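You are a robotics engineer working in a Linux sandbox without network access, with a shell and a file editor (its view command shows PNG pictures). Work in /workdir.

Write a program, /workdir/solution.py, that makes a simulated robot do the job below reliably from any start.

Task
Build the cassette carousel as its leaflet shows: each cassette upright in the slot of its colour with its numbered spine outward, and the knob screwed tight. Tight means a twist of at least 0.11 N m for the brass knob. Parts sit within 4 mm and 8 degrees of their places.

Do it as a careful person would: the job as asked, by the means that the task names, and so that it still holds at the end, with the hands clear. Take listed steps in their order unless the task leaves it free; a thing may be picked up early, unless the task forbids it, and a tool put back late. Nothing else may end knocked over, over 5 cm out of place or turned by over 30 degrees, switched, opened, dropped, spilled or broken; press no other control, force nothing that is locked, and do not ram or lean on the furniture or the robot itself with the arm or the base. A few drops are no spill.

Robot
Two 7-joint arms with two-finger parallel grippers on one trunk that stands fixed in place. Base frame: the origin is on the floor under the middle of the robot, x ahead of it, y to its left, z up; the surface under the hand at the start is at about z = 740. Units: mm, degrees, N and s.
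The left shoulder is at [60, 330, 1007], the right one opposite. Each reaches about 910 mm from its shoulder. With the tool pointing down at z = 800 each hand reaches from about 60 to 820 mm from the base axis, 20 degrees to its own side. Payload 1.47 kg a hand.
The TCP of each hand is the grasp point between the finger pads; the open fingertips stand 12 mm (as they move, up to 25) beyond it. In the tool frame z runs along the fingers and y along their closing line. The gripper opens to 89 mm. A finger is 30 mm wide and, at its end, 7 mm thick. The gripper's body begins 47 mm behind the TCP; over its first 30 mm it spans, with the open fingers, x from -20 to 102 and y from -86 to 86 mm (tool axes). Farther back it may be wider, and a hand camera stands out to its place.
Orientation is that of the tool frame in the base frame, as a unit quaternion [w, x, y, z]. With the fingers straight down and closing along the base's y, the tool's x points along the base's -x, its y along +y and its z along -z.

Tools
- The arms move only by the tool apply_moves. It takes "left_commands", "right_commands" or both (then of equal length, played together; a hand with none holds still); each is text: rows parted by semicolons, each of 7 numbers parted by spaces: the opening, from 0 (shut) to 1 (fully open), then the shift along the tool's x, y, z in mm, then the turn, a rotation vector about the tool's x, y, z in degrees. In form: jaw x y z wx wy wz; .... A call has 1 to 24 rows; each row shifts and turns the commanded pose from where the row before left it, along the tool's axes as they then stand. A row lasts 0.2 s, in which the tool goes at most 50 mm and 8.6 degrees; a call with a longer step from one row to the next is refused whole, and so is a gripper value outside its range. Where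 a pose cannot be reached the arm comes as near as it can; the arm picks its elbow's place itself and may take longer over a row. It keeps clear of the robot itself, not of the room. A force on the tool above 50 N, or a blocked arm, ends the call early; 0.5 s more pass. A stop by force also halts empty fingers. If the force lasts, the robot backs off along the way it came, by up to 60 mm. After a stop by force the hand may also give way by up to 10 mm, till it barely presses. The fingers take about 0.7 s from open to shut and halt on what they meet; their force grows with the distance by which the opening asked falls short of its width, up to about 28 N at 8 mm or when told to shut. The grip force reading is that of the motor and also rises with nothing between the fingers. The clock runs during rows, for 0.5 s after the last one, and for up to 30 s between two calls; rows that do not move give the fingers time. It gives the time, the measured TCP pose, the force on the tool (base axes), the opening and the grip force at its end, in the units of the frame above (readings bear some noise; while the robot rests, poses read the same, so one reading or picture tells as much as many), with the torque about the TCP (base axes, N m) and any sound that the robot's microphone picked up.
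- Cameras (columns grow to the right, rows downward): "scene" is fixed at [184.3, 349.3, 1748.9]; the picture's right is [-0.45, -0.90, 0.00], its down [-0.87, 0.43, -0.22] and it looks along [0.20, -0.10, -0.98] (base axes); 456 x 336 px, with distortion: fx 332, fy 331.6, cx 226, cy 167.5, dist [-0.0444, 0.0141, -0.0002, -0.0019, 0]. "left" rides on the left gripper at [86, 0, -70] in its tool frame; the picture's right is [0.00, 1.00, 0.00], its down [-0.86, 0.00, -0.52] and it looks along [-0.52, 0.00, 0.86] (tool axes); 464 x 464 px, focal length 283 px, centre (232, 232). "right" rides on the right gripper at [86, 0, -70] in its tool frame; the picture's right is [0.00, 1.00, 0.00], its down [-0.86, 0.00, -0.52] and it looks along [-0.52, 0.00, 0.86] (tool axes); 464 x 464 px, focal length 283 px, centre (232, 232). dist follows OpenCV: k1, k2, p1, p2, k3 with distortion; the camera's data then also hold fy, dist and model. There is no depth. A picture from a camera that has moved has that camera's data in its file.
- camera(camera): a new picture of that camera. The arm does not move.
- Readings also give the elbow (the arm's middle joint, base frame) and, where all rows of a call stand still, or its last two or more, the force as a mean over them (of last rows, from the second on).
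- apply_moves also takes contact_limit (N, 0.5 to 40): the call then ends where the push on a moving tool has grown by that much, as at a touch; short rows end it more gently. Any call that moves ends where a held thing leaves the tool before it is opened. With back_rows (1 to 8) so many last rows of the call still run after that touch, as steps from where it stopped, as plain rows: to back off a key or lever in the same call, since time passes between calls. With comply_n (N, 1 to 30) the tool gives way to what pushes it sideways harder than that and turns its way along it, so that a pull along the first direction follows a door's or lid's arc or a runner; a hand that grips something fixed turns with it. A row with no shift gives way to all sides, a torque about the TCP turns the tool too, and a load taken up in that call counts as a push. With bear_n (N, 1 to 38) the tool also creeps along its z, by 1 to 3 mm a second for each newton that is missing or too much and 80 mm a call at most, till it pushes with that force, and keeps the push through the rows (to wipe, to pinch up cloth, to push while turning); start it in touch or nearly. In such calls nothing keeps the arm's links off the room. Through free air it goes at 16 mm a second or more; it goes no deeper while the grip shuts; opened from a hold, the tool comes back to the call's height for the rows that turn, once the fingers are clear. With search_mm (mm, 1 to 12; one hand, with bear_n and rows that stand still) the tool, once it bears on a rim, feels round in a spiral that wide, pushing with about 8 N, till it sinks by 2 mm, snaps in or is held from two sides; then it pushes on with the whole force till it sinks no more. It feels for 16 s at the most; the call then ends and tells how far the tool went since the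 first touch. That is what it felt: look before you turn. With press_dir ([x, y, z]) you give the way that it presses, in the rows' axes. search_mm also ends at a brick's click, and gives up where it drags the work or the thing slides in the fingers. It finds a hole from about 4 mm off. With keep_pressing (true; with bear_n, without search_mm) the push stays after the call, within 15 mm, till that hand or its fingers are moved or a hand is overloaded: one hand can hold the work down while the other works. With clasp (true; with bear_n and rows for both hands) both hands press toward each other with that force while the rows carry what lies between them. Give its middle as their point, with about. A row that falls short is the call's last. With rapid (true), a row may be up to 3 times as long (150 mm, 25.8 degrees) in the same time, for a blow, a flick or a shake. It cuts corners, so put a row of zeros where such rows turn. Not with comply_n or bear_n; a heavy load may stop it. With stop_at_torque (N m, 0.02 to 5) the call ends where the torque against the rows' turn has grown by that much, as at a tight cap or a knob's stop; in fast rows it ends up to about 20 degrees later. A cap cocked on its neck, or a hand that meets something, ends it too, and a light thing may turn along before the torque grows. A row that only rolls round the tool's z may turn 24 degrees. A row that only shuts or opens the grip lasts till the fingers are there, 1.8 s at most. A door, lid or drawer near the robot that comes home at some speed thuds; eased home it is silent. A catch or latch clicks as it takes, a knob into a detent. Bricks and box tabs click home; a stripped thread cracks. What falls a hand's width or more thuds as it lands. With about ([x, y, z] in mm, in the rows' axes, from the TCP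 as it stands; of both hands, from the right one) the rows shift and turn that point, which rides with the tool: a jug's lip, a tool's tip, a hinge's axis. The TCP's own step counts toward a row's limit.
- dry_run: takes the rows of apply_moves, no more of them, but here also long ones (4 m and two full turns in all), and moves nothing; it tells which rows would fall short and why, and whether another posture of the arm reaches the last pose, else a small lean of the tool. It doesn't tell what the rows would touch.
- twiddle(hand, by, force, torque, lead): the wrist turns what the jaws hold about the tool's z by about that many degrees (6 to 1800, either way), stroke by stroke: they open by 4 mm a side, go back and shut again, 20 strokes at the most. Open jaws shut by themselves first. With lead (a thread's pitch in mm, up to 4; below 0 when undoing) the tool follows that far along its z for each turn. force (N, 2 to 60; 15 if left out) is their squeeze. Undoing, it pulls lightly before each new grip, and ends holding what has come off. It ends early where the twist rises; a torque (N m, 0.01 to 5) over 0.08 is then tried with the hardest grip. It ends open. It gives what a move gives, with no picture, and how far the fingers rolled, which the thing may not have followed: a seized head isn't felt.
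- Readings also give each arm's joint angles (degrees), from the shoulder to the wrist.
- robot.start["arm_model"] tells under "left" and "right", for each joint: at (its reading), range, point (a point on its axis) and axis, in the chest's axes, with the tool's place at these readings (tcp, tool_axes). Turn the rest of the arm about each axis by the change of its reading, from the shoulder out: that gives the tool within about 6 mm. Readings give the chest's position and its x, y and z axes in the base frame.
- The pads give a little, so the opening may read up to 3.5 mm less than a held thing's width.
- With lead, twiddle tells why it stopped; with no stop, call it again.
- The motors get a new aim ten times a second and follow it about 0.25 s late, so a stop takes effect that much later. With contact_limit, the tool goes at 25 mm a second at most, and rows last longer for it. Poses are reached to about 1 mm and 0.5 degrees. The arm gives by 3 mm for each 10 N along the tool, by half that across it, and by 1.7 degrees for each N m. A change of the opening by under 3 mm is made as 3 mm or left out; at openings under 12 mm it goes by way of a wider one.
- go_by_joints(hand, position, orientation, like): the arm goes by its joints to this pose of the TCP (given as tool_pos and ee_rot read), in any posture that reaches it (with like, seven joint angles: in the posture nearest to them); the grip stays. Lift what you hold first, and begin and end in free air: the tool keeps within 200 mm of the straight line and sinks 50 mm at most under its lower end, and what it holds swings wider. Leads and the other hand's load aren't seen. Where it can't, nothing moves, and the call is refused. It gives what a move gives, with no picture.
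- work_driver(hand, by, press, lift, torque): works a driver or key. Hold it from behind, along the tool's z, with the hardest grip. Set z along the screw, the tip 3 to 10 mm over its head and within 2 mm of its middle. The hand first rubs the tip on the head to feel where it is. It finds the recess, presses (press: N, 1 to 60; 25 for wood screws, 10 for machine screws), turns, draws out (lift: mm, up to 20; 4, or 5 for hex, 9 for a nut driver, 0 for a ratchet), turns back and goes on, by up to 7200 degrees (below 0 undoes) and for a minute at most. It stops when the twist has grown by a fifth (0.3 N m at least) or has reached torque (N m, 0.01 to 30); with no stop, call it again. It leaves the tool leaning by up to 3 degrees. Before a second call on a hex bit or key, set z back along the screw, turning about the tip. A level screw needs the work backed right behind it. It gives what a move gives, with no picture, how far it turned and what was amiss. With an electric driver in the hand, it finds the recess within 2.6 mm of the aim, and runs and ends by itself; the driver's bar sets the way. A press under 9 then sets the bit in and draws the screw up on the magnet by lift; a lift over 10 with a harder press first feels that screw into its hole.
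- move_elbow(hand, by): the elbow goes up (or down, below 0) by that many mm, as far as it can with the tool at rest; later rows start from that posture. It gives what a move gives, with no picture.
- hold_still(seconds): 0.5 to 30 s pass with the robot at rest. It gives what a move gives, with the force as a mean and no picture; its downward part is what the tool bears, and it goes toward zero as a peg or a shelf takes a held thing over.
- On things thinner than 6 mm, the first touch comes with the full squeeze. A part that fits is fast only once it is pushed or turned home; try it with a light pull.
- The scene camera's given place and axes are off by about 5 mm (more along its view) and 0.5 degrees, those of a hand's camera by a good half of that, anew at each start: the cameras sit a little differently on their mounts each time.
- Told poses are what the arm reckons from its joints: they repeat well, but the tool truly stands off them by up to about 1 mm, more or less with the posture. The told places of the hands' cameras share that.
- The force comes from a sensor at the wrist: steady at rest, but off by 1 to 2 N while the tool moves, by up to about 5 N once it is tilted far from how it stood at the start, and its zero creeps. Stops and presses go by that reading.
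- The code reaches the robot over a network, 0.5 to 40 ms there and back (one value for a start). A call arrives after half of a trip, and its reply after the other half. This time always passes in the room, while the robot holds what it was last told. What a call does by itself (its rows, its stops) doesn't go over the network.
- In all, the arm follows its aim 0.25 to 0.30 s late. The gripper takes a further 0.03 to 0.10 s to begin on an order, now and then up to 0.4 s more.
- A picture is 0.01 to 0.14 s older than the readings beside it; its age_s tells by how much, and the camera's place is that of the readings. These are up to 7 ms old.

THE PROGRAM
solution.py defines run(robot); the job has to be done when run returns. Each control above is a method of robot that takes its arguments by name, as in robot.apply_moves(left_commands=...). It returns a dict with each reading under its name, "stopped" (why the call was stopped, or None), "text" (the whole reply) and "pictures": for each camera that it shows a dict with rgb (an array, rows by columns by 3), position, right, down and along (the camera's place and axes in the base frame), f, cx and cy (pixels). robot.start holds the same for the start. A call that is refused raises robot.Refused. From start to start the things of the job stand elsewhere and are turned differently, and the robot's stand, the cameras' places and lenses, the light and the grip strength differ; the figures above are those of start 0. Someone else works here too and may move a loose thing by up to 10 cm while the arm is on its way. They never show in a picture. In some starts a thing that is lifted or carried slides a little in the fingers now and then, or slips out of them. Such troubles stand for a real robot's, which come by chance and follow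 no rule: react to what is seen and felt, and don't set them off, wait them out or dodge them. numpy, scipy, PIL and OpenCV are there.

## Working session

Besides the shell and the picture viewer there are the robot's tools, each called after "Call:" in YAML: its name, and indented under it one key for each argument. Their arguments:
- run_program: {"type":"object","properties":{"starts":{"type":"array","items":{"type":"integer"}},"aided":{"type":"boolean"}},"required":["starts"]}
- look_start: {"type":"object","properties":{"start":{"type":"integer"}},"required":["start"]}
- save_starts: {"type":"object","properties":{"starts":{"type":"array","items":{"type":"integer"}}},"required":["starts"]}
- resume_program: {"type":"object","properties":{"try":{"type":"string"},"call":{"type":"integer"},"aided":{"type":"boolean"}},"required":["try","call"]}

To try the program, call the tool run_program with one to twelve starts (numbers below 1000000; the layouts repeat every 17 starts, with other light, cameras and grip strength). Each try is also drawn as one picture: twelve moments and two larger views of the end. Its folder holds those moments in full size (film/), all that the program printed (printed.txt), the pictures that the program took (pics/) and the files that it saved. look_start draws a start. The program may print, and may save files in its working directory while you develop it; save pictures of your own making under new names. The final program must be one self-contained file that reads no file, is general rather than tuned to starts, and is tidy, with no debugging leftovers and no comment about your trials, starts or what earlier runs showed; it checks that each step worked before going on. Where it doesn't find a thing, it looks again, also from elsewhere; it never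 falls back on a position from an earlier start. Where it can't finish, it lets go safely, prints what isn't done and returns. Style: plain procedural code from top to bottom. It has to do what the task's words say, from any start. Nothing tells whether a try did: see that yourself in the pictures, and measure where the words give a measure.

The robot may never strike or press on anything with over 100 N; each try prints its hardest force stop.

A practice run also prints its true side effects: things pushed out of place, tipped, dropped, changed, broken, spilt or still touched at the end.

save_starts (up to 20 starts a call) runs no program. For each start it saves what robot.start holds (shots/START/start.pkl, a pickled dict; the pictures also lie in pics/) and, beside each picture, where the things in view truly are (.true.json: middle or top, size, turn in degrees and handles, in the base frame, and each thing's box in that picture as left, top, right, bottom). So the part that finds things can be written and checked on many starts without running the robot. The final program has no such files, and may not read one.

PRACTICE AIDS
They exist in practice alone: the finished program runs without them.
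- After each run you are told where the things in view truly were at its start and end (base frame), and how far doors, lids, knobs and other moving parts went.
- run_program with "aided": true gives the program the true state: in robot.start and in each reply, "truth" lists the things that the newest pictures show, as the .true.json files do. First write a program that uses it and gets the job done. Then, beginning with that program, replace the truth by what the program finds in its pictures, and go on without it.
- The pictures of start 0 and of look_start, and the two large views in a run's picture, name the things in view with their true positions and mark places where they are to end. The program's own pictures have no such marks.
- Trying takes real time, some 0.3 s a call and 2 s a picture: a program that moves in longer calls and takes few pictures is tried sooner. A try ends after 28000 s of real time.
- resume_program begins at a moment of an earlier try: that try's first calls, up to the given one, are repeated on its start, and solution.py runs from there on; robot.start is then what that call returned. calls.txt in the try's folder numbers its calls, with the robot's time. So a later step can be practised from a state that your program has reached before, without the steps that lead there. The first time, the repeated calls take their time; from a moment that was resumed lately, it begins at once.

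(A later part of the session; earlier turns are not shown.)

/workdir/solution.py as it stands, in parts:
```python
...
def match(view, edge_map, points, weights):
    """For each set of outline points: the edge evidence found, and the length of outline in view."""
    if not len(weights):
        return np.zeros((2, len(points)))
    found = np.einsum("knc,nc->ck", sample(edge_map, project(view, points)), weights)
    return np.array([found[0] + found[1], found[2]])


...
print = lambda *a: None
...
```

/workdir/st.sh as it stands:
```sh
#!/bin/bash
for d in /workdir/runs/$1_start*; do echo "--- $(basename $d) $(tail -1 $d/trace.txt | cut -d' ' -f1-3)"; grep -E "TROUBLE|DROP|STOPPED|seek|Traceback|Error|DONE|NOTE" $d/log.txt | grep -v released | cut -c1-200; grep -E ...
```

```bash
cd /workdir && cat src/i_job.py src/dev_log.py src/dev_drop.py
```

```text
# ---------------------------------------------------------------- the leaflet's steps

KNOB_TWIST = 0.2               # N m; well over the 0.11 that counts as tight
SMALL_PARTS = ("bearing", "column", "crown", "knob")


def place_for_foot(job):
    """Where the foot should be carried to be within easy reach with room for the platter; None if it can stay."""
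    here = job.poses["foot"][:3, 3]
    spots = np.vstack([here, grid(here[:2] - 160, here[:2] + 160, 5)])
    reach = np.linalg.norm((spots - job.arm.shoulder)[:, :2], axis=1)
    fixed = obstacles(job, ["foot", *job.built, *SMALL_PARTS])
    tall = obstacles(job, ["foot", "platter", *job.built, *SMALL_PARTS])
    tall = tall[tall[:, 6] > TABLE + 30]
    spare = np.min([plan_distance(spots, tall).min(1) - 120, 668 - reach, reach - 330], axis=0)
    log("foot", here, "spare", spare[0], "reach", reach[0])
    if spare[0] > 0 or "platter" in job.built and 320 < reach[0] < 680:
        return None
    ways = here + (spots - here) * np.linspace(0.25, 1, 4)[:, None, None]
    small = np.vstack([fixed, *[prisms_of(SHAPES[name], job.poses[name]) for name in SMALL_PARTS if name not in job.built]])
    worth = np.minimum(spare, 8) - 0.1 * np.linalg.norm(spots - here, axis=1) - 100 * (spots[:, 0] < job.table_edge + 70)
    worth += 3 * np.minimum(plan_distance(ways, fixed).min((0, 2)) - 72, 0) - 4 * (plan_distance(ways, small).min((0, 2)) < 74)
    return spots[np.argmax(worth)] if np.argmax(worth) else None


def put_foot_down(job):
    lower(job, 20)
    let_go(job)
    job.poses["foot"] = pose_at([*job.poses["foot"][:2, 3], TABLE], azimuth(job.poses["foot"][:3, 0]))


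def carry_foot(job, spot):
    """Lift the foot a little by its spindle and stand it on this spot, first clearing small parts out of its way."""
    here = job.poses["foot"][:3, 3]
    way = [*(here + spot)[:2] / 2, azimuth(spot - here), np.linalg.norm(spot - here) / 2, 0, shape_of(job, "foot").radius, TABLE]
    for name in SMALL_PARTS:
        if name not in job.built and plan_distance(placed(job.poses[name], SHAPES[name].corners), np.array([way])).min() < 6:
            return restand(job, name, [way, [*spot[:2], 0, 0, 0, 108, TABLE]])
    stance = plan_grasp(job, "foot", job.poses["foot"], TILTS["foot"])
    if stance is None:
        raise Trouble("the hand can't get at the foot")
    if pick(job, "foot", stance, GRIPS["foot"][0]):
        go(job, holding_at(job, pose_at(spot + 12 * UP), [stance[3]])[0], 5, contact_limit=15)
        put_foot_down(job)
        relocate(job, "foot")


def make_room(job):
    """See that the foot stands well, and that the platter won't come to hide a small part."""
    for _ in range(6):
        spot = place_for_foot(job)
        if spot is None:
            break
        carry_foot(job, spot)
    for name in () if "platter" in job.built else SMALL_PARTS[1:]:
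        near = apart(job.poses[name], job.poses["foot"]) < 180
        if near and plan_grasp(job, name, job.poses[name], [0], [finished_bulk(job)]) is None:
            restand(job, name)


def press_down(job, point, bottom):
    """Push down till a point of the tool is at this height or the push grows too hard; gives the height.

    Under load the arm strays outward, so each step also leans against that.
    """
    rest, start = reading(job, "wrist_force"), placed(measured_pose(job), point)
    outward, leaned = level(bearing_from(job.arm, start)), np.zeros(3)
    for _ in range(70):
        here, force = placed(measured_pose(job), point), reading(job, "wrist_force") - rest
        log("    press", here - start * [1, 1, 0], force)
        if here[2] < bottom or force[2] > (34 if here[2] < bottom + 5 else 43):
            break
        way = 4 if here[2] < TABLE + SEATS["platter"][2, 3] + 6 or force[2] > 34 else 8
        strayed = here - start - np.clip(here - start, -1, 1)
        lean = (0.12 * force - 0.5 * strayed - 0.15 * way * outward * (1 < force[2] < 20)) * [1, 1, 0]
        leaned = np.zeros(3) if shift(job, lean - way * UP, 4) else leaned + lean
    shift(job, (0.55 * force[2] + 3) * UP - leaned, 8)
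    return here[2]


def seat_bearing(job):
    """The bearing is a tight fit: the fingertips press it down, astride the spindle."""
    set_gap(job, 23)
    seated = TABLE + SEATS["platter"][2, 3]
    for tilts, point, top, bottom in (([0], [0, 0, 25.3], STUD_TOP + 6, STUD_TOP - 55),
                                      ([-42, -46], [14, 0, 24.5], STUD_TOP - 45, seated - 3)):
        for _ in range(4):
            axis = job.poses["foot"][:3, 3] * [1, 1, 0]
            options = stances_with(point, axis + max(bottom, seated) * UP, ALL_ROUND, tilts)
            way = choose(job, with_lift(options, STUD_TOP + 25 - bottom), 23, obstacles(job, ["bearing"]))
            if way is None:
                raise Trouble("the hand can't get at the bearing to press it")
            travel(job, way[1])
            if relocate(job, "foot")[0]:
                break
        axis = job.poses["foot"][:3, 3] * [1, 1, 0]
        for height in (STUD_TOP + 12, top):
            go(job, stances_with(point, axis + height * UP, way[0, 3:4], way[0, 4:5])[0], 5, contact_limit=5)
        height = press_down(job, point, bottom)
        go(job, stances_with(point, axis + (STUD_TOP + 25) * UP, way[0, 3:4], way[0, 4:5])[0], 20)
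    if abs(height - seated) > 3:
        raise Trouble("the bearing doesn't go all the way down")
    job.pressed = True


def turn_platter(job, angle):
    """Turn the platter by a slot or a cassette that the open fingers take between them."""
    for _ in range(4):
        foot, ways, gaps = job.poses["foot"], [], []
        for colour in SLOTS:
            width, radius, low = (16.6, 72, 127) if colour in job.built else (23.6, 80, 43)
            outward = azimuth((foot @ SEATS[colour])[:3, 0])
            place = foot[:3, 3] + radius * level(outward) + (low + 4) * UP
            starts = stances_with([0, 0, fingertip(width)], place, [outward, outward + 180], [0, 12, -12])
            ends = swung(starts, foot[:3, 3], angle)
            ways.append(np.stack([starts, raised(starts, 60), swung(starts, foot[:3, 3], angle / 2), ends, raised(ends, 60)], 1))
            gaps.append(width + 5)
        on_carousel = obstacles(job, [name for name in job.poses if name not in job.built])[len(job.fixtures):]
        found = [(way, gap) for gap in sorted(set(gaps)) for way in [choose(
            job, np.vstack([w for w, g in zip(ways, gaps) if g == gap]), gap, obstacles(job, job.built), beside=on_carousel)]
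            if way is not None]
        if not found:
            raise Trouble("the hand can't get at the platter to turn it")
        way, gap = found[0]
        set_gap(job, gap)
        travel(job, way[1])
        if relocate(job, "foot")[0]:
            break
    axis = job.poses["foot"][:3, 3]
    start = swung(way[0], foot[:3, 3], azimuth(job.poses["foot"][:3, 0]) - azimuth(foot[:3, 0]))
    start[:3] += axis - foot[:3, 3]
    go(job, raised(start, 28))
    go(job, start, 4, contact_limit=4)
    follow(job, [swung(start, axis, part) for part in np.linspace(0, angle, int(abs(angle) / 3) + 2)[1:]], contact_limit=10)
    job.poses["foot"] = spun(job.poses["foot"], stance_now(job)[3] - start[3])
    go(job, raised(stance_now(job), 60), 15)
    relocate(job, "foot")


def take(job, name):
    """Take a part so that it can be put in, first turning the platter or standing the part elsewhere if need be."""
    for _ in range(10):
        stance = plan_grasp(job, name, job.poses[name], tilts_for(job, name))
        slot = azimuth((job.poses["foot"] @ SEATS[name])[:3, 0])
        turn = wrap(bearing_from(job.arm, job.poses["foot"][:3, 3]) + 205 - slot)
        if stance is not None:
            if pick(job, name, stance, GRIPS[name][0]):
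                return
        elif name in SLOTS and abs(turn) > 15 and plan_grasp(job, name, job.poses[name], TILTS[name]) is not None:
            turn_platter(job, np.clip(turn, -60, 60))
        else:
            restand(job, name)
    raise Trouble(f"the {name} can't be brought to its place")


def inspect(job):
    """Look at the carousel from above; a part that isn't in its place counts as lost."""
    set_gap(job, FULL_GAP)
    views = look_at(job, job.poses["foot"][:3, 3] + 130 * UP, 290, (-110, 0, 110), tilt=10)
    fit, pose = best_guess(job, "foot", views, 130)
    log("  inspect foot", fit, apart(pose, job.poses["foot"]))
    if fit < 0.4:
        raise Trouble("the carousel isn't where it was")
    job.poses["foot"] = pose
    for name in [name for name in job.built if name in (*SLOTS, "crown", "knob")]:
        seat = pose_of(job, name)
        fit, pose = refine(SHAPES[name], seat, views, [1.5, 1.5, 2, 0, 0, 2 * (name in SLOTS)], blockers=blockers_for(job, name))
        log("  inspect", name, fit, (pose - seat)[:3, 3])
        if fit < LIKELY or apart(pose, seat) > 4:
            job.built.remove(name)
            job.lost.add(name)
            job.poses[name] = seat
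    if job.lost:
        raise Trouble(f"not in its place: {', '.join(job.lost)}")


def screw_down(job):
    """Turn the knob between the fingers till the twist rises, and leave it. Gives how far it turned, or None if it never held."""
    job.held, rolled = None, 0
    for _ in range(5):
        stopped = call(job, "twiddle", hand=job.arm.hand, by=720, force=15, torque=KNOB_TWIST, lead=1.25)
        rolled += abs(job.reply["fingers rolled"])
        log("  twiddle", (measured_pose(job) @ job.grip)[2, 3], stopped, rolled, reading(job, "torque"))
        if stopped:
            break
    job.arm.gap = None
    set_gap(job, open_gap(GRIPS["knob"][0]))
    go(job, raised(stance_now(job), 40), 15)
    return rolled if stopped and "rose to the torque" in stopped else None


def try_knob(job):
    """See that everything is in place, and that the knob holds against a fresh grip."""
    inspect(job)
    gap = open_gap(GRIPS["knob"][0])
    set_gap(job, gap)
    way = choose(job, with_lift(grasps("knob", pose_of(job, "knob"), ALL_ROUND, [0]), 50), gap, obstacles(job), spare=-4)
    if way is None:
        raise Trouble("the hand can't get at the knob")
    travel(job, way[1])
    if relocate(job, "foot")[0]:
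        go(job, grasps("knob", pose_of(job, "knob"), way[0, 3:4], [0])[0], 5, contact_limit=5)
        rolled = screw_down(job)
        if rolled is None:
            raise Trouble("the knob turns without growing tight")
        job.tight = rolled < 180


def fit_part(job, name):
    make_room(job)
    if name == "crown":
        inspect(job)
    if name != "foot":
        take(job, name)
        put_in(job)
    if name == "knob":
        screw_down(job)
    elif name != "foot":
        let_go(job)
    if name == "platter":
        job.poses["foot"] = pose_at(job.poses["foot"][:3, 3], azimuth(job.poses["platter"][:3, 0]))
    job.built.append(name)


def not_done(job):
    steps = [name for name in ORDER if name not in job.built]
    if not job.pressed:
        steps.insert(len({"foot", "bearing"} - set(job.built)), "pressing the bearing")
    return steps + ["tightening the knob"] * (not job.tight)


def empty_hand(job):
    if job.held == "foot":
        put_foot_down(job)
    elif job.held:
        set_down(job)
    withdraw(job)


def build(job):
    """Take the steps in their order. After any trouble, empty the hand, see how things lie and try the step again."""
    troubles, upset = {}, False
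    while not_done(job) and max(troubles.values(), default=0) < 6:
        step = not_done(job)[0]
        try:
            if upset:
                empty_hand(job)
                take_stock(job)
                step, upset = not_done(job)[0], False
            log("==", step, job.reply["time"])
            if step in ORDER:
                fit_part(job, step)
            elif job.pressed:
                try_knob(job)
            else:
                seat_bearing(job)
        except Trouble as trouble:
            print(f"At {step}: {trouble}.")
            log("TROUBLE", trouble)
            troubles[step], upset = troubles.get(step, 0) + 1, True


def finish(job):
    """Leave the hand empty and clear of everything. A part that can't be set on a free spot is lowered where it is."""
    for _ in range(3):
        try:
            return empty_hand(job)
        except Trouble as trouble:
            print(f"While clearing away: {trouble}.")
        with suppress(Trouble):
            if job.held:
                lower(job, stance_now(job)[2] - TABLE)
                let_go(job)


def park(job):
    """Raise the arm and take it to its own side."""
    now = stance_now(job)
    goal = np.array([440, 400 * job.arm.outboard, TABLE + 360, now[3], 0, 0])
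    goal[3] += wrap(bearing_from(job.arm, goal) - bearing_from(job.arm, now))
    follow(job, [raised(now, goal[2] - now[2]), goal], 40)


def run(robot):
    job = SimpleNamespace(robot=robot, reply=robot.start, arm=arm_of(robot.start, "right"), lens=np.zeros(6),
                          poses={}, built=[], lost=set(), fixtures=[], table_edge=0.0, table_tint=0j,
                          held=None, width=0.0, grip=None, pressed=False, tight=False)
    try:
        park(job)
        job.arm = arm_of(robot.start, "left")
        survey(job)
        build(job)
        finish(job)
    except Trouble as trouble:
        print(f"Stopped: {trouble}.")
        log("STOPPED", trouble)
    print(f"Not done: {', '.join(not_done(job))}." if not_done(job) else "The carousel is built and its knob is tight.")
    log("DONE", not_done(job))


import pickle, time
print = lambda *a: None
_t0 = time.time()
def log(*a):
    open("log.txt", "a").write(" ".join(np.array2string(np.round(np.asarray(v, float), 2 if np.abs(v).max(initial=0) < 3 else 1), max_line_width=300, suppress_small=True) if isinstance(v, (np.ndarray, float, np.floating)) else str(v) for v in a) + "\n")
_n = [0, 0]
def _things(reply):
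    t = reply.get('truth'); return t['things'] if isinstance(t, dict) else t
def _short(n): return n.replace('carousel ', '').replace('brass ', '').split()[0]
_cam = {}
def keep(job, picture):
    p = dict(picture); rgb = p.pop('rgb')
    p['png'] = cv2.imencode('.png', rgb)[1].tobytes(); p['tag'] = ''; p['cam'] = job.arm.hand
    p['read'] = {k: v for k, v in job.reply.items() if k not in ('pictures', 'text', 'truth', 'arm_model')}
    p['truth'] = _things(_cam['last']); p['job'] = {k: getattr(job, k) for k in ('lens', 'poses', 'built', 'lost', 'fixtures', 'held', 'width', 'grip', 'table_tint', 'table_edge')}
    pickle.dump(p, open('p%03d.pkl' % _n[0], 'wb'))
    tr = [f"{_short(a['name'])} {a['centre']} y{a['yaw']} t{a['tilt']} z{a['foot_top_z']}" for a in p['truth'] or [] if _short(a['name']) in ((job.held, *job.lost) if job.held or job.lost else ())]
    log('  pic', _n[0], 'call', _n[1], *tr); _n[0] += 1; _n[1] += 1
def trace(job, control, arguments):
    _n[1] += 1
    r = job.reply
    if r['stopped']: log('    !', control, 'call', _n[1], r['stopped'].split('):')[-1][:45], reading(job, 'wrist_force'))
    for line in r['text'].splitlines():
        if 'sound' in line.lower() or 'microphone' in line.lower(): log('    SOUND', line[:150])
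    if r['stopped'] and 'left the tool' in r['stopped']: open('texts.txt', 'a').write(r['text'] + '\n\n')
    open('trace.txt', 'a').write(f"{_n[1]} {r['time']} {time.time() - _t0:.0f} {control} {reading(job, 'tool_pos')} {reading(job, 'wrist_force')} gap {reading(job, 'finger_gap')} J {reading(job, 'joint angles')}\n")
_run = run
def run(robot):
    camera = robot.camera
    def spy(**k):
        _cam['last'] = camera(**k); return _cam['last']
    class R:
        Refused = robot.Refused; start = robot.start; camera = staticmethod(spy)
        def __getattr__(s, n): return getattr(robot, n)
    try: _run(R())
    except Exception:
        import traceback; log(traceback.format_exc()); print(traceback.format_exc()[-600:])

KINDS = SLOTS
DROPS = set()
_put_in, _restand, _search, _call, _survey = put_in, restand, search, call, survey
_g, _count = [], [0]
def survey(job):
    _g.append(np.random.default_rng(int(job.robot.start['pictures']['left']['rgb'].sum())))
    DROPS.update(_g[0].choice(KINDS, 4, replace=False).tolist())
    if not set(KINDS) & set(SLOTS): ORDER[:] = [n for n in ORDER if n not in SLOTS or n in ('green', 'yellow', 'orange')]
    _survey(job)
def _release(job):
    name = job.held
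    job.held = None; job.poses[name] = measured_pose(job) @ job.grip; job.lost.add(name)
    set_gap(job, open_gap(job.width))
    log('DROP', name, 'from', job.poses[name][:3, 3], 'foot', job.poses['foot'][:2, 3])
    raise Trouble('released')
def call(job, control, **a):
    r = _call(job, control, **a)
    if _count[0] and job.held:
        _count[0] -= 1
        if not _count[0]:
            follow(job, [stance_now(job) + [*_g[0].normal(0, 2, 2), 0, *_g[0].normal(0, 1.5, 3)]])
            _release(job)
    return r
def put_in(job):
    name, g = job.held, _g[0]
    if name in DROPS:
        DROPS.discard(name)
        if g.random() < .4:
            now = stance_now(job); h = g.uniform(40, 190)
            go(job, raised(now, h))
            follow(job, [raised(now, h) + [*g.normal(0, 1.5, 2), 0, *g.normal(0, 1.5, 3)]])
            _release(job)
        _count[0] = g.integers(2, 5)
    try: _put_in(job)
    finally: _count[0] = 0
def _skip(job, name, why):
    log('NOTE skip', name, why, middle_of(name, job.poses[name]), lean_of(job.poses[name]))
    pickle.dump({k: v for k, v in vars(job).items() if k not in ('robot', 'reply')} | {'reply': {k: v for k, v in job.reply.items() if k not in ('pictures', 'truth')}}, open(f'skip_{name}.pkl', 'wb'))
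    if name in ORDER: ORDER.remove(name)
def restand(job, name, keep_clear=()):
    try: _restand(job, name, keep_clear)
    except Trouble as t:
        if "get at" in str(t) and name in SLOTS: _skip(job, name, t)
        raise
_miss = {}
def search(job, name, spots):
    try: _search(job, name, spots)
    except Trouble as t:
        _miss[name] = _miss.get(name, 0) + 1
        if name in SLOTS and _miss[name] > 1: _skip(job, name, t); job.lost.discard(name); del job.poses[name]
        raise
_not_done = not_done
def not_done(job):
    return [s for s in _not_done(job) if s != "tightening the knob" or "knob" in ORDER]
```

```bash
cd /workdir && cat > final.py <<'EOF'
import glob, re, ast, py_compile
text = "".join(open(f).read() for f in sorted(glob.glob('/workdir/src/[a-z]_*.py')))
lines = [l for l in text.splitlines() if not re.match(r'\s*(log|trace|keep)\(.*\)\s*$', l)]
text = "\n".join(lines).rstrip() + "\n"
text = re.sub(r'\n+(# -{20,})', r'\n\n\n\1', text)
text = re.sub(r'\n{4,}', '\n\n\n', text)
open('/workdir/solution.py', 'w').write(text)
py_compile.compile('/workdir/solution.py', doraise=True)
tree = ast.parse(text)
top = {}
for n in tree.body:
    if isinstance(n, (ast.FunctionDef, ast.ClassDef)): top[n.name] = n
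    elif isinstance(n, ast.Assign):
        for t in ast.walk(n):
            if isinstance(t, ast.Name) and isinstance(t.ctx, ast.Store) and t.id.isupper(): top[t.id] = n
    elif isinstance(n, (ast.Import, ast.ImportFrom)):
        for a in n.names: top[a.asname or a.name] = n
loads = {t.id for t in ast.walk(tree) if isinstance(t, ast.Name) and isinstance(t.ctx, ast.Load)}
print('unused top', [k for k in top if k not in loads])
import builtins
for f in tree.body:
    if isinstance(f, ast.FunctionDef):
        st = {t.id for t in ast.walk(f) if isinstance(t, ast.Name) and isinstance(t.ctx, ast.Store)} | {a.arg for a in ast.walk(f) if isinstance(a, ast.arg)} | {g.name for g in ast.walk(f) if isinstance(g, (ast.FunctionDef, ast.ExceptHandler)) and g is not f and g.name}
        ld = {t.id for t in ast.walk(f) if isinstance(t, ast.Name) and isinstance(t.ctx, ast.Load)}
        if st - ld - {'_'}: print(f.name, 'unused', st - ld - {'_'})
        if st & set(top): print(f.name, 'shadows', st & set(top))
        und = ld - st - set(top) - set(dir(builtins))
        if und: print(f.name, 'UNDEFINED', und)
print(len(lines), 'lines; longest', max(map(len, lines)))
EOF
python3 final.py; ./st.sh 031
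```

```text
unused top []
links shadows {'shift'}
hidden shadows {'rate'}
outline shadows {'run'}
refine shadows {'shift'}
calibrate shadows {'shift'}
find_rack unused {'fit'}
find_all shadows {'behind'}
2003 lines; longest 140
--- 031_start19 1789 2775.1 2897
DROP green from [595.8 388.7 930. ] foot [587.5 102.4]
DROP orange from [528.7 113.7 956. ] foot [587.3 102.4]
TROUBLE a move was refused: it found no way there; nothing moved
NOTE skip orange a move was refused: it found no way there; nothing moved [ 526.6  113.6 1010.4] 2.21
TROUBLE a move was refused: it found no way there; nothing moved
DROP red from [704.6 342.9 807.6] foot [586.8 102.3]
DROP blue from [688.6 214.3 957.2] foot [585.9 102.9]
TROUBLE not in its place: knob
TROUBLE the hand met something on its way
TROUBLE the knob can't be found
DONE []
  grip blue -0.01 1.01 [16.3 -0.   3.1] 11.9
  grip knob 0.34 0.34 [0. 0. 0.] 0.37
  grip knob 0.54 0.54 [0. 0. 0.] 0.2
  grip knob 0.49 0.49 [0. 0. 0.] 0.3
--- 031_start20 1151 1667.7 1532
DROP yellow from [609.4 148.8 956.8] foot [632.4  88.9]
DROP pink from [649.5 388.7 907. ] foot [631.8  89.5]
TROUBLE the hand met something on its way
TROUBLE a move was refused: it found no way there; nothing moved
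DROP purple from [611.6 255.  965.1] foot [631.8  89.4]
TROUBLE a move was refused: it found no way there; nothing moved
TROUBLE a move was refused: it found no way there; nothing moved
TROUBLE a move was refused: it found no way there; nothing moved
TROUBLE a move was refused: it found no way there; nothing moved
TROUBLE a move was refused: it found no way there; nothing moved
DONE ['purple', 'blue', 'teal', 'crown', 'knob', 'tightening the knob']
  relocate foot 0.64 [631.1  88.5 740. ] 0.08 moved [-0.48 -0.55]
--- 031_start21 1081 1620.7 1652
DROP green from [593.2 138.1 956.7] foot [529.4  81.3]
DROP yellow from [502.4  22.4 906.8] foot [528.2  80.9]
TROUBLE the yellow can't be found
NOTE skip yellow the yellow can't be found [502.8  22.6 961.3] 0.48
TROUBLE the yellow can't be found
DROP pink from [501.1 139.1 907. ] foot [529.1  80.3]
DROP teal from [544.4  17.  906.5] foot [528.5  80.7]
DONE []
--- 031_start23 482 665.9 654
TROUBLE the fingers didn't close on the platter as they should
TROUBLE a move was refused: it found no way there; nothing moved
TROUBLE the platter left the fingers
TROUBLE the yellow left the fingers
TROUBLE the hand met something on its way
TROUBLE the hand met something on its way
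TROUBLE the hand met something on its way
TROUBLE the hand met something on its way
TROUBLE the hand met something on its way
DONE ['yellow', 'orange', 'red', 'pink', 'purple', 'blue', 'teal', 'crown', 'knob', 'tightening the knob']
  grip platter 0.64 0.87 [-0.79 -0.06  0.41] 3.2
--- 031_start25 594 806.6 775
TROUBLE the platter left the fingers
DROP yellow from [707.4 221.1 947.3] foot [686.  118.4]
DROP orange from [678.8 187.1 908. ] foot [686.4 119.1]
TROUBLE a move was refused: it found no way there; nothing moved
TROUBLE a move was refused: it found no way there; nothing moved
TROUBLE a move was refused: it found no way there; nothing moved
TROUBLE a move was refused: it found no way there; nothing moved
TROUBLE a move was refused: it found no way there; nothing moved
DONE ['orange', 'red', 'pink', 'purple', 'blue', 'teal', 'crown', 'knob', 'tightening the knob']
--- 031_start26 928 1307.5 1291
DROP yellow from [586.6  47.7 906.6] foot [644.8  77.5]
TROUBLE the yellow can't be found
DROP orange from [581.6  90.8 956. ] foot [645.7  77.7]
DROP pink from [670.2 269.8 954.7] foot [645.5  76.7]
TROUBLE the pink can't be found
DROP blue from [683.7 218.8 921.1] foot [645.6  77.2]
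TROUBLE a move was refused: it found no way there; nothing moved
TROUBLE a move was refused: it found no way there; nothing moved
TROUBLE a move was refused: it found no way there; nothing moved
TROUBLE a move was refused: it found no way there; nothing moved
TROUBLE a move was refused: it found no way there; nothing moved
DONE ['blue', 'teal', 'crown', 'knob', 'tightening the knob']
  grip yellow 0.94 1.26 [ 0.19 -0.14  1.5 ] 0.85
```

```bash
cd /workdir/runs && for s in 20 25 26 19; do echo "=== $s"; grep -n -B6 -m2 "refused" 031_start$s/log.txt | cut -c1-220; done; for s in 20 25 26; do tail -12 031_start$s/trace.txt | cut -c1-200; echo; done
```

```text
=== 20
619-  regrasp pink 7.6 [ 485.8 -122.   764.9  259.5  -20.    -0.1] 69 lean 0 tilt 69.9 tried 0
620-  travel [508.3 -51.  910.9  70.   -0.3  -0.2] to [ 485.7 -122.   833.9  259.5  -20.    -0.1] up 913.9 via 0 cost 4.6 least 37.9
621-  pic 122 call 959
622-  relocate pink 1.55 [499.6 -46.  748.5] 169.6 moved [-0.14  0.46]
623-  picked pink [ 485.8 -121.6  764.9  259.6  -20.    -0.1] gap 68.8
624-  travel [ 485.9 -120.9  809.7  259.6  -19.8   -0.6] to [484.3 -64.3 841.8 340.   70.    0. ] up 989.7 via 0 cost 15. least 35.6
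625:TROUBLE a move was refused: it found no way there; nothing moved
--
731-  regrasp purple 10.2 [496.1 343.9 773.4 -15.4  50.    0.4] 69 lean 0 tilt -40.6 tried 0
732-  travel [496.  382.5 941.2 120.    0.1  -0.1] to [496.3 344.5 852.3 -15.4  50.    0.4] up 941.2 via 2 cost 225. least 16.6
733-  pic 150 call 1127
734-  relocate purple 1.42 [596.1 316.8 767.9] -105.5 moved [-0.38  0.62]
735-  picked purple [495.8 344.6 773.4 -15.5  50.    0.4] gap 69.2
736-  travel [496.1 344.8 818.7 -15.4  49.7   0.5] to [414.8 195.6 869.1 220.  -40.8  -0. ] up 1118.7 via 0 cost 293.2 least 13.8
737:TROUBLE a move was refused: it found no way there; nothing moved
=== 25
392-  regrasp orange 8.4 [559.8 219.6 775.6  -5.4  60.   14.9] 69 lean 0 tilt -46.5 tried 0
393-  travel [ 604.2  314.1 1000.8  109.8    0.1   -0.1] to [562.4 247.1 879.9  -5.4  60.   14.9] up 1000.8 via 0 cost 3. least 37.6
394-  pic 77 call 572
395-  relocate orange 1.63 [640.9 214.6 785.9] 84.6 moved [ 0.55 -0.1 ]
396-  picked orange [560.3 219.4 775.6  -5.4  60.   14.9] gap 69.3
397-  travel [560.9 228.  820.   -6.1  60.5  14.8] to [513.6 438.9 845.8 240.  -46.1  -0. ] up 1000. via 0 cost 9.6 least 35.5
398:TROUBLE a move was refused: it found no way there; nothing moved
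399-  travel [ 561.4  227.2 1000.1   -6.3   60.6   14.3] to [513.6 438.9 845.8 240.  -46.1  -0. ] up 1005.8 via 0 cost 8. least 40.7
400:TROUBLE a move was refused: it found no way there; nothing moved
=== 26
632-  regrasp teal 33.8 [538.5 258.4 807.6   0.2  50.    0. ] 16.6 lean 0 tilt 50. tried 0
633-  travel [668.3 220.3 970.5 100.   -0.2   0.1] to [538.5 258.4 928.6   0.2  50.    0. ] up 970.5 via 0 cost 1.21 least 36.7
634-  pic 127 call 910
635-  relocate teal 1.18 [547.6 257.2 744. ] 179.7 moved [-0.11 -1.23]
636-  picked teal [538.4 257.3 807.6  -0.3  50.    0. ] gap 16.8
637-  travel [538.3 257.5 819.8  -0.3  50.1   0.1] to [448.5 168.3 830.6 280.   50.3   0. ] up 919.8 via 0 cost 5. least 23.2
638:TROUBLE a move was refused: it found no way there; nothing moved
639-  travel [538.2 257.5 920.4  -0.3  50.1   0. ] to [448.5 168.3 830.6 280.   50.3   0. ] up 930.6 via 0 cost 5. least 36.4
640:TROUBLE a move was refused: it found no way there; nothing moved
=== 19
321-  pic 59 call 463 orange [167.0, 226.0, 35.0] y54.0 t69 z[0.0, 71.0]
322-  spine [0.01 0.01] []
323-  examined orange 0.55 [ 510.1 -342.7  837.6] lean 0. x [ 0.13 -0.99  0.  ]
324-  travel [ 504.8 -306.9  979.2  -79.9   29.9    0.1] to [ 411.1 -306.7  971.1  160.   -20.    -0. ] up 991.1 via 0 cost 1. least 30.5
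325-  pic 60 call 469 orange [167.0, 227.0, 35.0] y54.0 t69 z[0.0, 71.0]
326-  travel [ 411.  -306.   970.3  160.1  -19.9   -0. ] to [ 492.8 -312.8 1004.1  300.    30.     0. ] up 970.3 via 0 cost 0. least 24.1
327:TROUBLE a move was refused: it found no way there; nothing moved
--
375-  pic 73 call 537 orange [173.0, 233.0, 33.0] y54.0 t71 z[0.0, 67.0]
376-  travel [ 500.5 -277.6  964.3  100.   -19.9    0.1] to [ 505.1 -308.2  978.8  280.    30.     0. ] up 984.3 via 0 cost 1. least 33.5
377-  pic 74 call 544 orange [173.0, 233.0, 33.0] y54.0 t71 z[0.0, 67.0]
378-  spine [0.01 0.01] []
379-  examined orange 0.57 [ 511.3 -343.1  837.3] lean 0. x [ 0.17 -0.99  0.  ]
380-  travel [ 505.  -308.2  979.8  -79.9   30.     0.3] to [ 412.3 -307.1  970.8  160.   -20.    -0. ] up 990.8 via 0 cost 1. least 30.
381:NOTE skip orange a move was refused: it found no way there; nothing moved [ 526.6  113.6 1010.4] 2.21
1140 1646.2 1515 apply_moves [582.4 271.1 971.9] [ 2.1 -0.2  1.6] gap 69.2 J [-106.7  -29.6  106.9  154.1  -11.1  -59.3  -13.5]
1141 1651.6 1520 apply_moves [582.5 269.8 924.3] [2.2 0.2 1.1] gap 69.2 J [-115.8  -41.2  117.6  152.4   -6.8  -67.7   -7.8]
1142 1655.8 1523 apply_moves [582.7 269.1 892.9] [ 2.4 -0.2  2.4] gap 69.2 J [-119.6  -48.7  123.1  150.4   -2.8  -72.4   -4.7]
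1143 1656.9 1524 apply_moves [582.7 269.2 892.9] [ 1.9 -0.2  3. ] gap 69.2 J [-119.6  -48.8  123.   150.4   -2.9  -72.4   -4.6]
1144 1657.9 1526 apply_moves [583.1 269.2 894.9] [ 2.5 -0.2  5.8] gap 84.0 J [-119.6  -48.5  122.8  150.4   -3.   -72.4   -4.5]
1145 1660.3 1527 apply_moves [550.  185.7 985.2] [ 1.9 -0.2  1.8] gap 84.0 J [-77.4 -27.7  99.4 157.5  10.7 -48.5 -21.3]
1146 1661.1 1528 apply_moves [551.1 185.2 987.9] [ 1.9 -0.5  2.1] gap 84.0 J [-76.6 -27.7  98.9 157.2  11.6 -48.  -21.2]
1147 1662.1 1529 apply_moves [ 551.3  185.6 1017.2] [ 1.8 -0.2  1.9] gap 84.0 J [-63.7 -24.5  85.8 157.   12.4 -42.4 -25.9]
1148 1663.7 1529 go_by_joints [ 572.3  133.7 1041.7] [ 1.3 -0.6  1.9] gap 84.0 J [-37.8 -19.5  60.8 140.8  11.2  -1.4 -19.8]
1149 1665.3 1530 go_by_joints [ 532.4  117.2 1057.7] [ 0.6 -0.9  2. ] gap 84.0 J [-10.8 -14.4  34.2 124.9   4.6  39.5  -9.4]
1150 1666.9 1531 go_by_joints [ 449.9  148.5 1080.3] [-0.3  0.1  0.8] gap 84.0 J [ 13.4  -9.8  10.5 108.8   1.8  80.6  -1.3]
1151 1667.7 1532 apply_moves [ 450.1  148.5 1080.1] [ 0.2 -0.3  0.6] gap 84.0 J [ 13.3  -9.4  10.4 108.3   2.   81.2  -2. ]

583 778.8 748 apply_moves [ 561.4  227.5 1005.2] [ 1.   0.  -1.9] gap 69.3 J [ 12.8  -8.   -5.6 155.6 -11.7 -29.5  22.6]
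584 785.7 757 apply_moves [561.7 227.4 956.6] [ 0.9  0.  -1.9] gap 69.3 J [ 12.7   2.   -4.9 156.6  -9.  -40.3  20.3]
585 791.0 762 apply_moves [563.1 226.7 907.8] [ 1.  -0.1 -1.9] gap 69.3 J [ 12.9  13.5  -4.5 155.5  -7.2 -50.7  19.2]
586 795.9 767 apply_moves [563.9 226.8 868.7] [ 0.8 -0.1 -0.3] gap 69.3 J [ 12.8  23.3  -4.1 153.3  -6.3 -58.7  18.6]
587 797.1 768 apply_moves [563.  226.2 868.4] [ 0.3 -0.2 -0.4] gap 69.3 J [ 12.8  23.7  -4.  153.4  -6.  -59.4  18.6]
588 798.1 770 apply_moves [563.  226.3 868.4] [ 0.7 -0.2 -1.1] gap 84.0 J [ 12.6  23.3  -4.  153.5  -6.5 -58.7  19. ]
589 799.9 771 apply_moves [565.  245.8 943.7] [ 1.   0.  -1.2] gap 84.0 J [  9.2   5.4  -5.6 156.2 -13.5 -43.9  21.3]
590 801.2 772 apply_moves [ 565.1  246.  1014. ] [ 0.9  0.  -1.3] gap 84.0 J [  8.9  -8.9  -7.1 154.6 -21.5 -28.7  28.3]
591 802.7 773 go_by_joints [ 589.4  234.6 1009.9] [ 0.7 -0.1 -1. ] gap 84.0 J [ 10.2  -9.2  -1.1 139.5 -13.6   7.3  18.1]
592 804.2 774 go_by_joints [ 549.6  196.9 1030.7] [ 0.1 -0.2 -0.7] gap 84.0 J [ 15.7  -9.5   1.1 124.   -7.2  44.4   9.6]
593 805.8 775 go_by_joints [ 449.5  148.3 1080.8] [-0.4 -0.6 -0.9] gap 84.0 J [ 15.   -9.8   9.  108.7   1.6  80.7  -1.2]
594 806.6 775 apply_moves [ 449.4  148.3 1078.7] [-0.4 -0.5 -0.6] gap 84.0 J [ 15.1  -9.3   9.1 108.5   1.3  81.1  -1.4]

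917 1280.2 1263 apply_moves [538.2 257.5 920.4] [ 0.3  0.2 -0.2] gap 16.8 J [ 20.6  -1.2   1.1 156.2  37.  -27.9 -19.5]
918 1281.4 1265 apply_moves [538.3 257.6 930.2] [ 0.3  0.3 -0.7] gap 16.8 J [ 20.7  -3.    1.9 155.4  41.5 -26.2 -23.6]
919 1288.3 1275 apply_moves [539.2 258.2 882.6] [ 0.3  0.2 -0.6] gap 16.8 J [ 18.5   6.9   0.5 157.2  25.5 -35.4  -9. ]
920 1293.7 1280 apply_moves [540.  257.  835.1] [ 0.4  0.1 -0.6] gap 16.8 J [ 16.3  18.5   1.2 155.9  19.2 -44.9  -3. ]
921 1295.9 1282 apply_moves [540.2 257.6 822.9] [ 0.3 -0.2 -0.6] gap 16.8 J [ 15.8  21.5   1.3 155.2  18.1 -47.1  -2. ]
922 1298.4 1285 apply_moves [540.3 257.7 809.6] [-0.2  0.2  1.1] gap 16.8 J [ 15.4  25.    1.3 154.3  17.2 -49.7  -1.1]
923 1299.3 1286 apply_moves [540.2 257.7 809.6] [0.4 0.  0.2] gap 32.0 J [ 15.4  25.    1.3 154.3  17.2 -49.7  -1.1]
924 1301.1 1287 apply_moves [540.2 257.6 898.8] [0.1 0.1 0.2] gap 32.0 J [ 19.5   3.5   0.4 156.9  29.1 -32.3 -12.4]
925 1302.9 1288 apply_moves [541.1 257.4 998.6] [0.2 0.1 0. ] gap 32.0 J [ 15.3  -9.1  11.3 137.7 103.  -19.1 -84.9]
926 1304.9 1289 go_by_joints [ 548.9   44.4 1099.4] [-0.3 -0.2 -0.1] gap 32.0 J [ 15.   -9.3  10.2 123.   51.9  30.8 -43.1]
927 1306.7 1290 go_by_joints [ 449.4  148.  1080. ] [-0.1 -0.3  0.1] gap 32.0 J [ 13.5  -9.6  10.5 108.6   1.7  80.9  -1.4]
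928 1307.5 1291 apply_moves [ 449.5  148.2 1080.4] [-0.1 -0.2  0.3] gap 32.0 J [ 13.5  -9.6  10.4 108.5   1.6  81.1  -1.5]
```

```bash
cd /workdir/runs && grep -v -E "press|sink" 031_start23/log.txt | sed -n '25,220p' | cut -c1-200
```

```text
  relocate bearing 1.1 [586.5 229.4 740. ] 0.34 moved [0.08 0.62]
  picked bearing [586.5 229.4 765.6 140.    0.    0. ] gap 40.3
  travel [586.8 229.5 778.  140.    0.3  -0.2] to [702.1 214.9 970.1 100.    0.2   0. ] up 958. via 0 cost 9. least 20.5
  pic 10 call 48 bearing [703.0, 215.0, 950.0] y61.0 t0 z[944.0, 955.0]
  relocate foot 1.19 [702.1 214.6 740. ] 3.1 moved [-0.03 -0.04]
  grip bearing 1.09 1.09 [0. 0. 0.] 0.18
  aim bearing [-0.33  0.3 ] (0, 0)
    ! apply_moves call 55  the force on the tool changed by as much as  [0.1 0.3 0.4]
  travel [701.5 215.2 963.5 100.    0.6  -0.4] to [702.1 214.6 972.3 110.    0.    0. ] up 983.5 via 0 cost 1. least 38.1
  pic 11 call 62
  relocate foot 0.82 [702. 215. 740.] 3.1 moved [-0.1   0.36]
    ! apply_moves call 76  the held thing left the tool; the commanded  [-1.3  0.1  1.3]
  travel [702.3 214.7 971.3 110.    0.    0. ] to [699.3 207.6 977.1 250.  -46.   -0. ] up 991.3 via 0 cost 1. least 23.6
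  pic 12 call 83
  relocate foot 1.01 [701.6 215.2 740. ] 3.1 moved [-0.35  0.19]
== platter 161.
foot [701.6 215.2 740. ] spare 12.3 reach 651.9
  travel [698.7 207.8 974.1 250.2 -45.9   0.1] to [682.7 -65.1 863.4 200.  -35.   -0. ] up 974.1 via 0 cost 2.24 least 31.4
  pic 13 call 111
  relocate platter 0.78 [689.3 -61.4 740. ] -173.2 moved [0.71 1.51]
  picked platter [683.4 -63.6 796.  200.2 -35.   -0. ] gap 0.
TROUBLE the fingers didn't close on the platter as they should
  travel [ 684.   -64.7 1015.5  200.   -34.9   -0. ] to [ 449.7  148.5 1080.   -25.     0.     0. ] up 1015.5 via 0 cost 0. least 116.8
  pic 14 call 124
  pic 15 call 127
  pic 16 call 130
  pic 17 call 133
  pic 18 call 136
  pic 19 call 139
  stock foot 1.04 [702.1 215.  740. ]
  stock platter 0.02 0.45
  stock pink 0.95 0.4
  stock knob 0.91 0.6
  stock crown 1.31 0.24
  stock column 1.04 0.48
  stock green 1.01 0.33
  stock teal 0.9 0.56
  stock blue 0.9 0.48
  stock purple 0.98 0.21
  stock yellow 1.13 0.37
  stock red 0.88 0.49
  stock orange 0.99 0.39
  rough platter 0.97 [762.7 -27.3 763.2] 0.
  travel [ 390.   123.2 1037.6  -60.6   20.     0. ] to [612.2 -53.9 995.9 190.  -10.   -0. ] up 1037.6 via 0 cost 0. least 113.5
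  pic 20 call 145 platter [763.0, -26.0, 763.0] y-83.0 t0 z[740.0, 786.0]
  travel [612.2 -53.7 996.1 190.4 -10.3  -0. ] to [ 734.5  -11.1 1039.7  330.    30.     0. ] up 996.1 via 0 cost 0. least 113.7
  pic 21 call 150 platter [763.0, -26.0, 763.0] y-83.0 t0 z[740.0, 786.0]
  travel [ 734.4  -11.8 1040.7  -30.2   30.2   -0.2] to [729.5 160.7 965.8 100.  -20.   -0. ] up 1040.7 via 0 cost 0. least 60.
  pic 22 call 155 platter [763.0, -26.0, 763.0] y-83.0 t0 z[740.0, 786.0]
    round [(0.92, 0), (0.97, 0), (0.67, 4), (0.38, 16), (0.28, 24)]
  examined platter 0.92 [762.8 -27.4 763.2] lean 0. x [-0.99 -0.12  0.  ]
== platter 221.3
foot [702.1 215.  740. ] spare 12.5 reach 652.3
  travel [729.3 160.2 965.8 100.  -20.   -0. ] to [759.7 -22.  863.4 120.  -35.   -0. ] up 965.8 via 0 cost 3. least 35.9
  pic 23 call 160
  relocate platter 0.76 [763.3 -27.  740. ] -173.2 moved [0.5 0.4]
  picked platter [760.2 -21.6 796.  120.  -35.   -0. ] gap 41.4
  travel [760.1 -21.9 807.7 119.8 -35.    0.1] to [ 699.7  208.5 1000.2  250.   -35.    -0. ] up 1067.7 via 0 cost 15. least 37.2
TROUBLE a move was refused: it found no way there; nothing moved
  travel [ 760.6  -22.5 1069.4  119.8  -35.    -0. ] to [621.2 -33.2 821.3  80.  -35.   -0. ] up 1069.4 via 0 cost 0.19 least 23.
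    ! go_by_joints call 169  the held thing left the tool; the commanded  [-0.4  0.2 -2.3]
TROUBLE the platter left the fingers
  travel [ 681.3  -43.4 1013.9   90.7  -33.9   -0.6] to [ 449.7  148.5 1080.   -25.     0.     0. ] up 1013.9 via 0 cost 0. least 147.5
  pic 24 call 177 platter [703.0, -48.0, 763.0] y-108.0 t0 z[740.0, 786.0]
  pic 25 call 180 platter [703.0, -48.0, 763.0] y-108.0 t0 z[740.0, 786.0]
  pic 26 call 183 platter [703.0, -48.0, 763.0] y-108.0 t0 z[740.0, 786.0]
  pic 27 call 186 platter [703.0, -48.0, 763.0] y-108.0 t0 z[740.0, 786.0]
  pic 28 call 189 platter [703.0, -48.0, 763.0] y-108.0 t0 z[740.0, 786.0]
  pic 29 call 192 platter [703.0, -48.0, 763.0] y-108.0 t0 z[740.0, 786.0]
  stock foot 1.06 [702.1 215.1 740. ]
  stock pink 0.98 0.16
  stock knob 0.94 0.53
  stock crown 1.29 0.24
  stock column 1. 0.48
  stock green 1. 0.23
  stock teal 0.9 0.39
  stock blue 0.89 0.27
  stock purple 0.96 0.15
  stock yellow 1.13 0.21
  stock red 0.89 0.07
  stock orange 0.99 0.32
  rough platter 0.99 [702.4 -48.9 763.2] 0.
  travel [ 390.1  122.6 1037.3  -60.6   20.2    0.1] to [ 558.8 -101.2  995.9  200.   -10.    -0. ] up 1037.3 via 0 cost 0. least 77.
  pic 30 call 198 platter [703.0, -48.0, 763.0] y-108.0 t0 z[740.0, 786.0]
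  travel [ 558.4 -101.5  996.4  199.8   -9.9    0.1] to [ 674.2  -32.7 1039.7  330.    30.     0. ] up 996.4 via 0 cost 0. least 77.1
  pic 31 call 203 platter [703.0, -48.0, 763.0] y-108.0 t0 z[740.0, 786.0]
  travel [ 674.3  -33.4 1039.5  -30.    30.1   -0.1] to [675.8 101.6 995.9 100.  -10.   -0. ] up 1039.5 via 0 cost 0. least 109.5
  pic 32 call 208 platter [703.0, -48.0, 763.0] y-108.0 t0 z[740.0, 786.0]
    round [(0.98, 0), (1.02, 0), (0.67, 5), (0.37, 15), (0.28, 27)]
  examined platter 0.98 [702.4 -48.9 763.2] lean 0. x [-0.95  0.32  0.  ]
== platter 293.3
foot [702.1 215.1 740. ] spare 12.4 reach 652.4
  travel [675.2 101.  996.6  99.9 -10.1   0.4] to [702.4 -42.6 863.4  90.  -35.   -0. ] up 996.6 via 0 cost 0. least 53.1
  pic 33 call 213
  relocate platter 0.72 [702.6 -49.7 740. ] 161.5 moved [ 0.2  -0.83]
  picked platter [702.6 -43.5 796.   90.  -35.   -0. ] gap 42.2
  travel [702.3 -43.2 807.6  90.2 -34.9  -0.1] to [700.  209.2 999.5 250.  -35.   -0. ] up 1027.6 via 2 cost 19. least 35.5
  pic 34 call 230 platter [703.0, 214.0, 968.0] y51.0 t1 z[943.0, 992.0]
  grip platter 0.91 0.91 [0. 0. 0.] 0.25
  aim platter [-0.74  0.32] (0, 0)
    ! apply_moves call 237  the force on the tool changed by as much as  [ 0.   0.4 -3.3]
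  pic 35 call 239 platter [702.0, 214.0, 966.0] y51.0 t1 z[940.0, 993.0]
  grip platter 0.7 0.89 [-1.12 -0.2   1.77] 1.35
  aim platter [-0.31  1.61] (0, 1.5)
    ! apply_moves call 246  the force on the tool changed by as much as  [ 0.5  1.1 -1.7]
  pic 36 call 248 platter [702.0, 214.0, 964.0] y51.0 t0 z[941.0, 988.0]
  grip platter 0.92 0.92 [0. 0. 0.] 0.21
  aim platter [-0.12 -1.25] (0, -1.5)
    ! apply_moves call 255  the force on the tool changed by as much as  [-0.1  2.7 -0.8]
  pic 37 call 257 platter [702.0, 213.0, 964.0] y51.0 t3 z[934.0, 995.0]
  grip platter 0.64 0.87 [-0.79 -0.06  0.41] 3.2
  aim platter [0.01 0.48] [-0.24  0.46]
    ! apply_moves call 271  the force on the tool changed by as much as  [ 0.3  0.6 -2.1]
== column 392.6
foot [702.1 215.1 740. ] spare 12.4 reach 652.4
  travel [700.9 211.7 968.2 250.3 -31.1   0.2] to [505.8 457.4 886.2 340.    0.    0. ] up 968.2 via 0 cost 3.1 least 24.
  pic 38 call 278
  relocate column 1.51 [506.2 456.4 740. ] -0.05 moved [ 0.39 -0.99]
  picked column [506.2 456.4 814.8 340.    0.    0. ] gap 28.1
  travel [506.6 456.9 827.5 -20.    0.3   0.2] to [ 702.5  215.  1019.2  350.     0.3    0. ] up 947.5 via 0 cost 6.9 least 20.
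  pic 39 call 289 column [702.0, 215.0, 981.0] y-28.0 t0 z[944.0, 1017.0]
  relocate foot 1.08 [702.6 214.4 740. ] -38.7 moved [ 0.46 -0.73]
  grip column 0.99 0.99 [0. 0. 0.] 0.11
  aim column [-0.76  0.57] (0, 0)
    ! apply_moves call 301  the force on the tool changed by as much as  [-0.1  0.6  0.5]
== green 435.8
foot [702.6 214.4 740. ] spare 13.1 reach 653.
  travel [703.3 214.7 966.2  -9.6   0.2  -0.4] to [597.5 493.9 927.2 359.9   0.    0. ] up 987.2 via 0 cost 3. least 39.
  pic 40 call 309
  relocate green 1.39 [597.3 492.5 744. ] 179.9 moved [-0.17 -1.45]
  picked green [597.3 492.5 851.3 359.9   0.    0. ] gap 16.6
  travel [597.4 492.  864.    0.3  -0.    0.5] to [ 695.4  280.  1015.2  -83.7   -0.    -0. ] up 1064. via 0 cost 10. least 41.8
  pic 41 call 320 green [696.0, 281.0, 961.0] y-174.0 t1 z[906.0, 1016.0]
  relocate foot 1.04 [702.1 213.8 740. ] -38.6 moved [-0.54 -0.55]
  grip green 1.14 1.14 [0. 0. 0.] 0.16
  pic 42 call 324 green [696.0, 279.0, 892.0] y-174.0 t1 z[837.0, 946.0]
  relocate foot 1. [702.1 214.  740. ] -38.6 moved [-0.02  0.14]
  grip green 0.79 0.79 [0. 0. 0.] 0.16
  aim green [-0.03  0.45] (0, 0)
    ! apply_moves call 331  the force on the tool changed by as much as  [0.1 0.7 0.4]
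== yellow 473.4
foot [702.1 214.  740. ] spare 13.5 reach 652.5
  regrasp yellow 18.1 [701.5 357.3 847.8 270.   10.    0. ] 69 lean 0 tilt 10. tried 0
  travel [694.7 280.  930.6 -84.    0.    0. ] to [701.5 357.3 928.9 270.   10.    0. ] up 930.6 via 0 cost 0. least 40.
  pic 43 call 337
  relocate yellow 1.43 [701.5 355.9 744. ] -179.8 moved [0.02 0.09]
  picked yellow [701.5 357.3 847.8 270.2  10.    0. ] gap 68.8
  travel [701.2 357.3 860.2 -89.9  10.1   0. ] to [501.3 251.1 870.1 220.   10.1   0. ] up 1020.2 via 0 cost 8. least 36.7
  pic 44 call 348 yellow [502.0, 251.0, 818.0] y-140.0 t0 z[764.0, 873.0]
  grip yellow 1.3 1.3 [0. 0. 0.] 0.04
  rest yellow 0 [501.3 251.1 845.1 220.   10.1   0. ]
    ! apply_moves call 351  the force on the tool changed by as much as  [-0.3  1.2 -0.2]
    ! apply_moves call 352  the force on the tool changed by as much as  [-0.3  1.3 -0.1]
  travel [500.4 251.4 897.4 219.7  10.   -0. ] to [465.7 209.2 958.  230.    0.    0. ] up 897.4 via 0 cost 0. least 34.4
  pic 45 call 358
  travel [466.7 209.3 957.9 230.2   0.3  -0. ] to [552.5 240.8 958.  350.    0.    0. ] up 957.9 via 0 cost 0. least 97.3
  pic 46 call 363
  travel [552.6 240.3 957.8 -10.1  -0.1  -0.3] to [481.8 300.2 958.  110.    0.    0. ] up 957.8 via 0 cost 0. least 98.1
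  pic 47 call 368
    skin 1.35 [0.27 0.09] [500.9 250.7 794.5] 0.27
    skin 0.48 [ 0.1  -0.02] [512.6 236.2 794.5] 0.55
    skin 0.47 [ 0.1  -0.03] [489.  265.2 794.7] 0.85
    skin 1.35 [0.27 0.09] [500.9 250.7 794.5] 0.28
    skin 1.35 [0.27 0.09] [500.9 250.7 794.5] 0.29
    skin 1.35 [0.27 0.09] [500.9 250.7 794.5] 0.27
    skin 1.35 [0.27 0.09] [500.9 250.7 794.5] 0.28
    skin 1.35 [0.27 0.09] [500.9 250.7 794.5] 0.27
    skin 1.35 [0.27 0.09] [500.9 250.7 794.5] 0.28
  travel [481.9 300.1 958.  109.8  -0.1   0.1] to [543.6 199.8 921.5 310.  -20.   -0. ] up 958. via 0 cost 0. least 70.7
  pic 48 call 373
  travel [542.9 200.3 922.  -50.  -20.2   0. ] to [458.2 301.5 921.5 130.  -20.   -0. ] up 922. via 0 cost 0. least 61.
  pic 49 call 378
  spine [0.02 0.09] [1.67 2.43]
  examined yellow 1.35 [500.9 250.7 794.5] lean 0. x [-0.64  0.77  0.  ]
  travel [458.3 301.6 921.5 130.1 -20.1  -0.1] to [694.6 280.3 955.7 276.4 -12.   -0. ] up 921.5 via 0 cost 0. least 43.1
  pic 50 call 385
  relocate foot 0.93 [702.  214.2 740. ] -38.9 moved [-0.07  0.26]
  pic 51 call 391
  relocate foot 0.98 [702.4 214.6 740. ] 12.5 moved [0.42 0.38]
  travel [641.9 241.  955.4 -24.4 -11.7  -0.3] to [500.9 250.7 923.2 309.5   0.    0. ] up 955.4 via 0 cost 0. least 40.2
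  pic 52 call 397
  relocate yellow 1.34 [501.  250.9 740. ] 129.3 moved [0.08 0.2 ]
  picked yellow [501.  250.9 847.3 309.3   0.    0. ] gap 16.6
  travel [500.9 250.8 859.9 -50.6  -0.1   0. ] to [ 688.1  279.1 1014.6  -77.5   -0.1   -0. ] up 1059.9 via 0 cost 10. least 39.2
    ! apply_moves call 404  the held thing left the tool; the commanded  [-0.5  1.  -0.5]
TROUBLE the yellow left the fingers
  travel [ 500.7  250.8 1013.   -50.5   -0.1    0.2] to [ 449.7  148.5 1080.   -25.     0.     0. ] up 1013. via 0 cost 0. least 144.6
  pic 53 call 410 yellow [572.0, 188.0, 774.0] y-154.0 t90 z[740.0, 809.0]
  pic 54 call 413 yellow [572.0, 188.0, 774.0] y-154.0 t90 z[740.0, 809.0]
  pic 55 call 416 yellow [572.0, 188.0, 774.0] y-154.0 t90 z[740.0, 809.0]
  pic 56 call 419 yellow [572.0, 188.0, 774.0] y-154.0 t90 z[740.0, 809.0]
  pic 57 call 422 yellow [572.0, 188.0, 774.0] y-154.0 t90 z[740.0, 809.0]
  pic 58 call 425 yellow [572.0, 188.0, 774.0] y-154.0 t90 z[740.0, 809.0]
  stock foot 0.93 [702.2 215.1 740. ]
  stock pink 0.97 0.49
  stock knob 0.93 0.83
```

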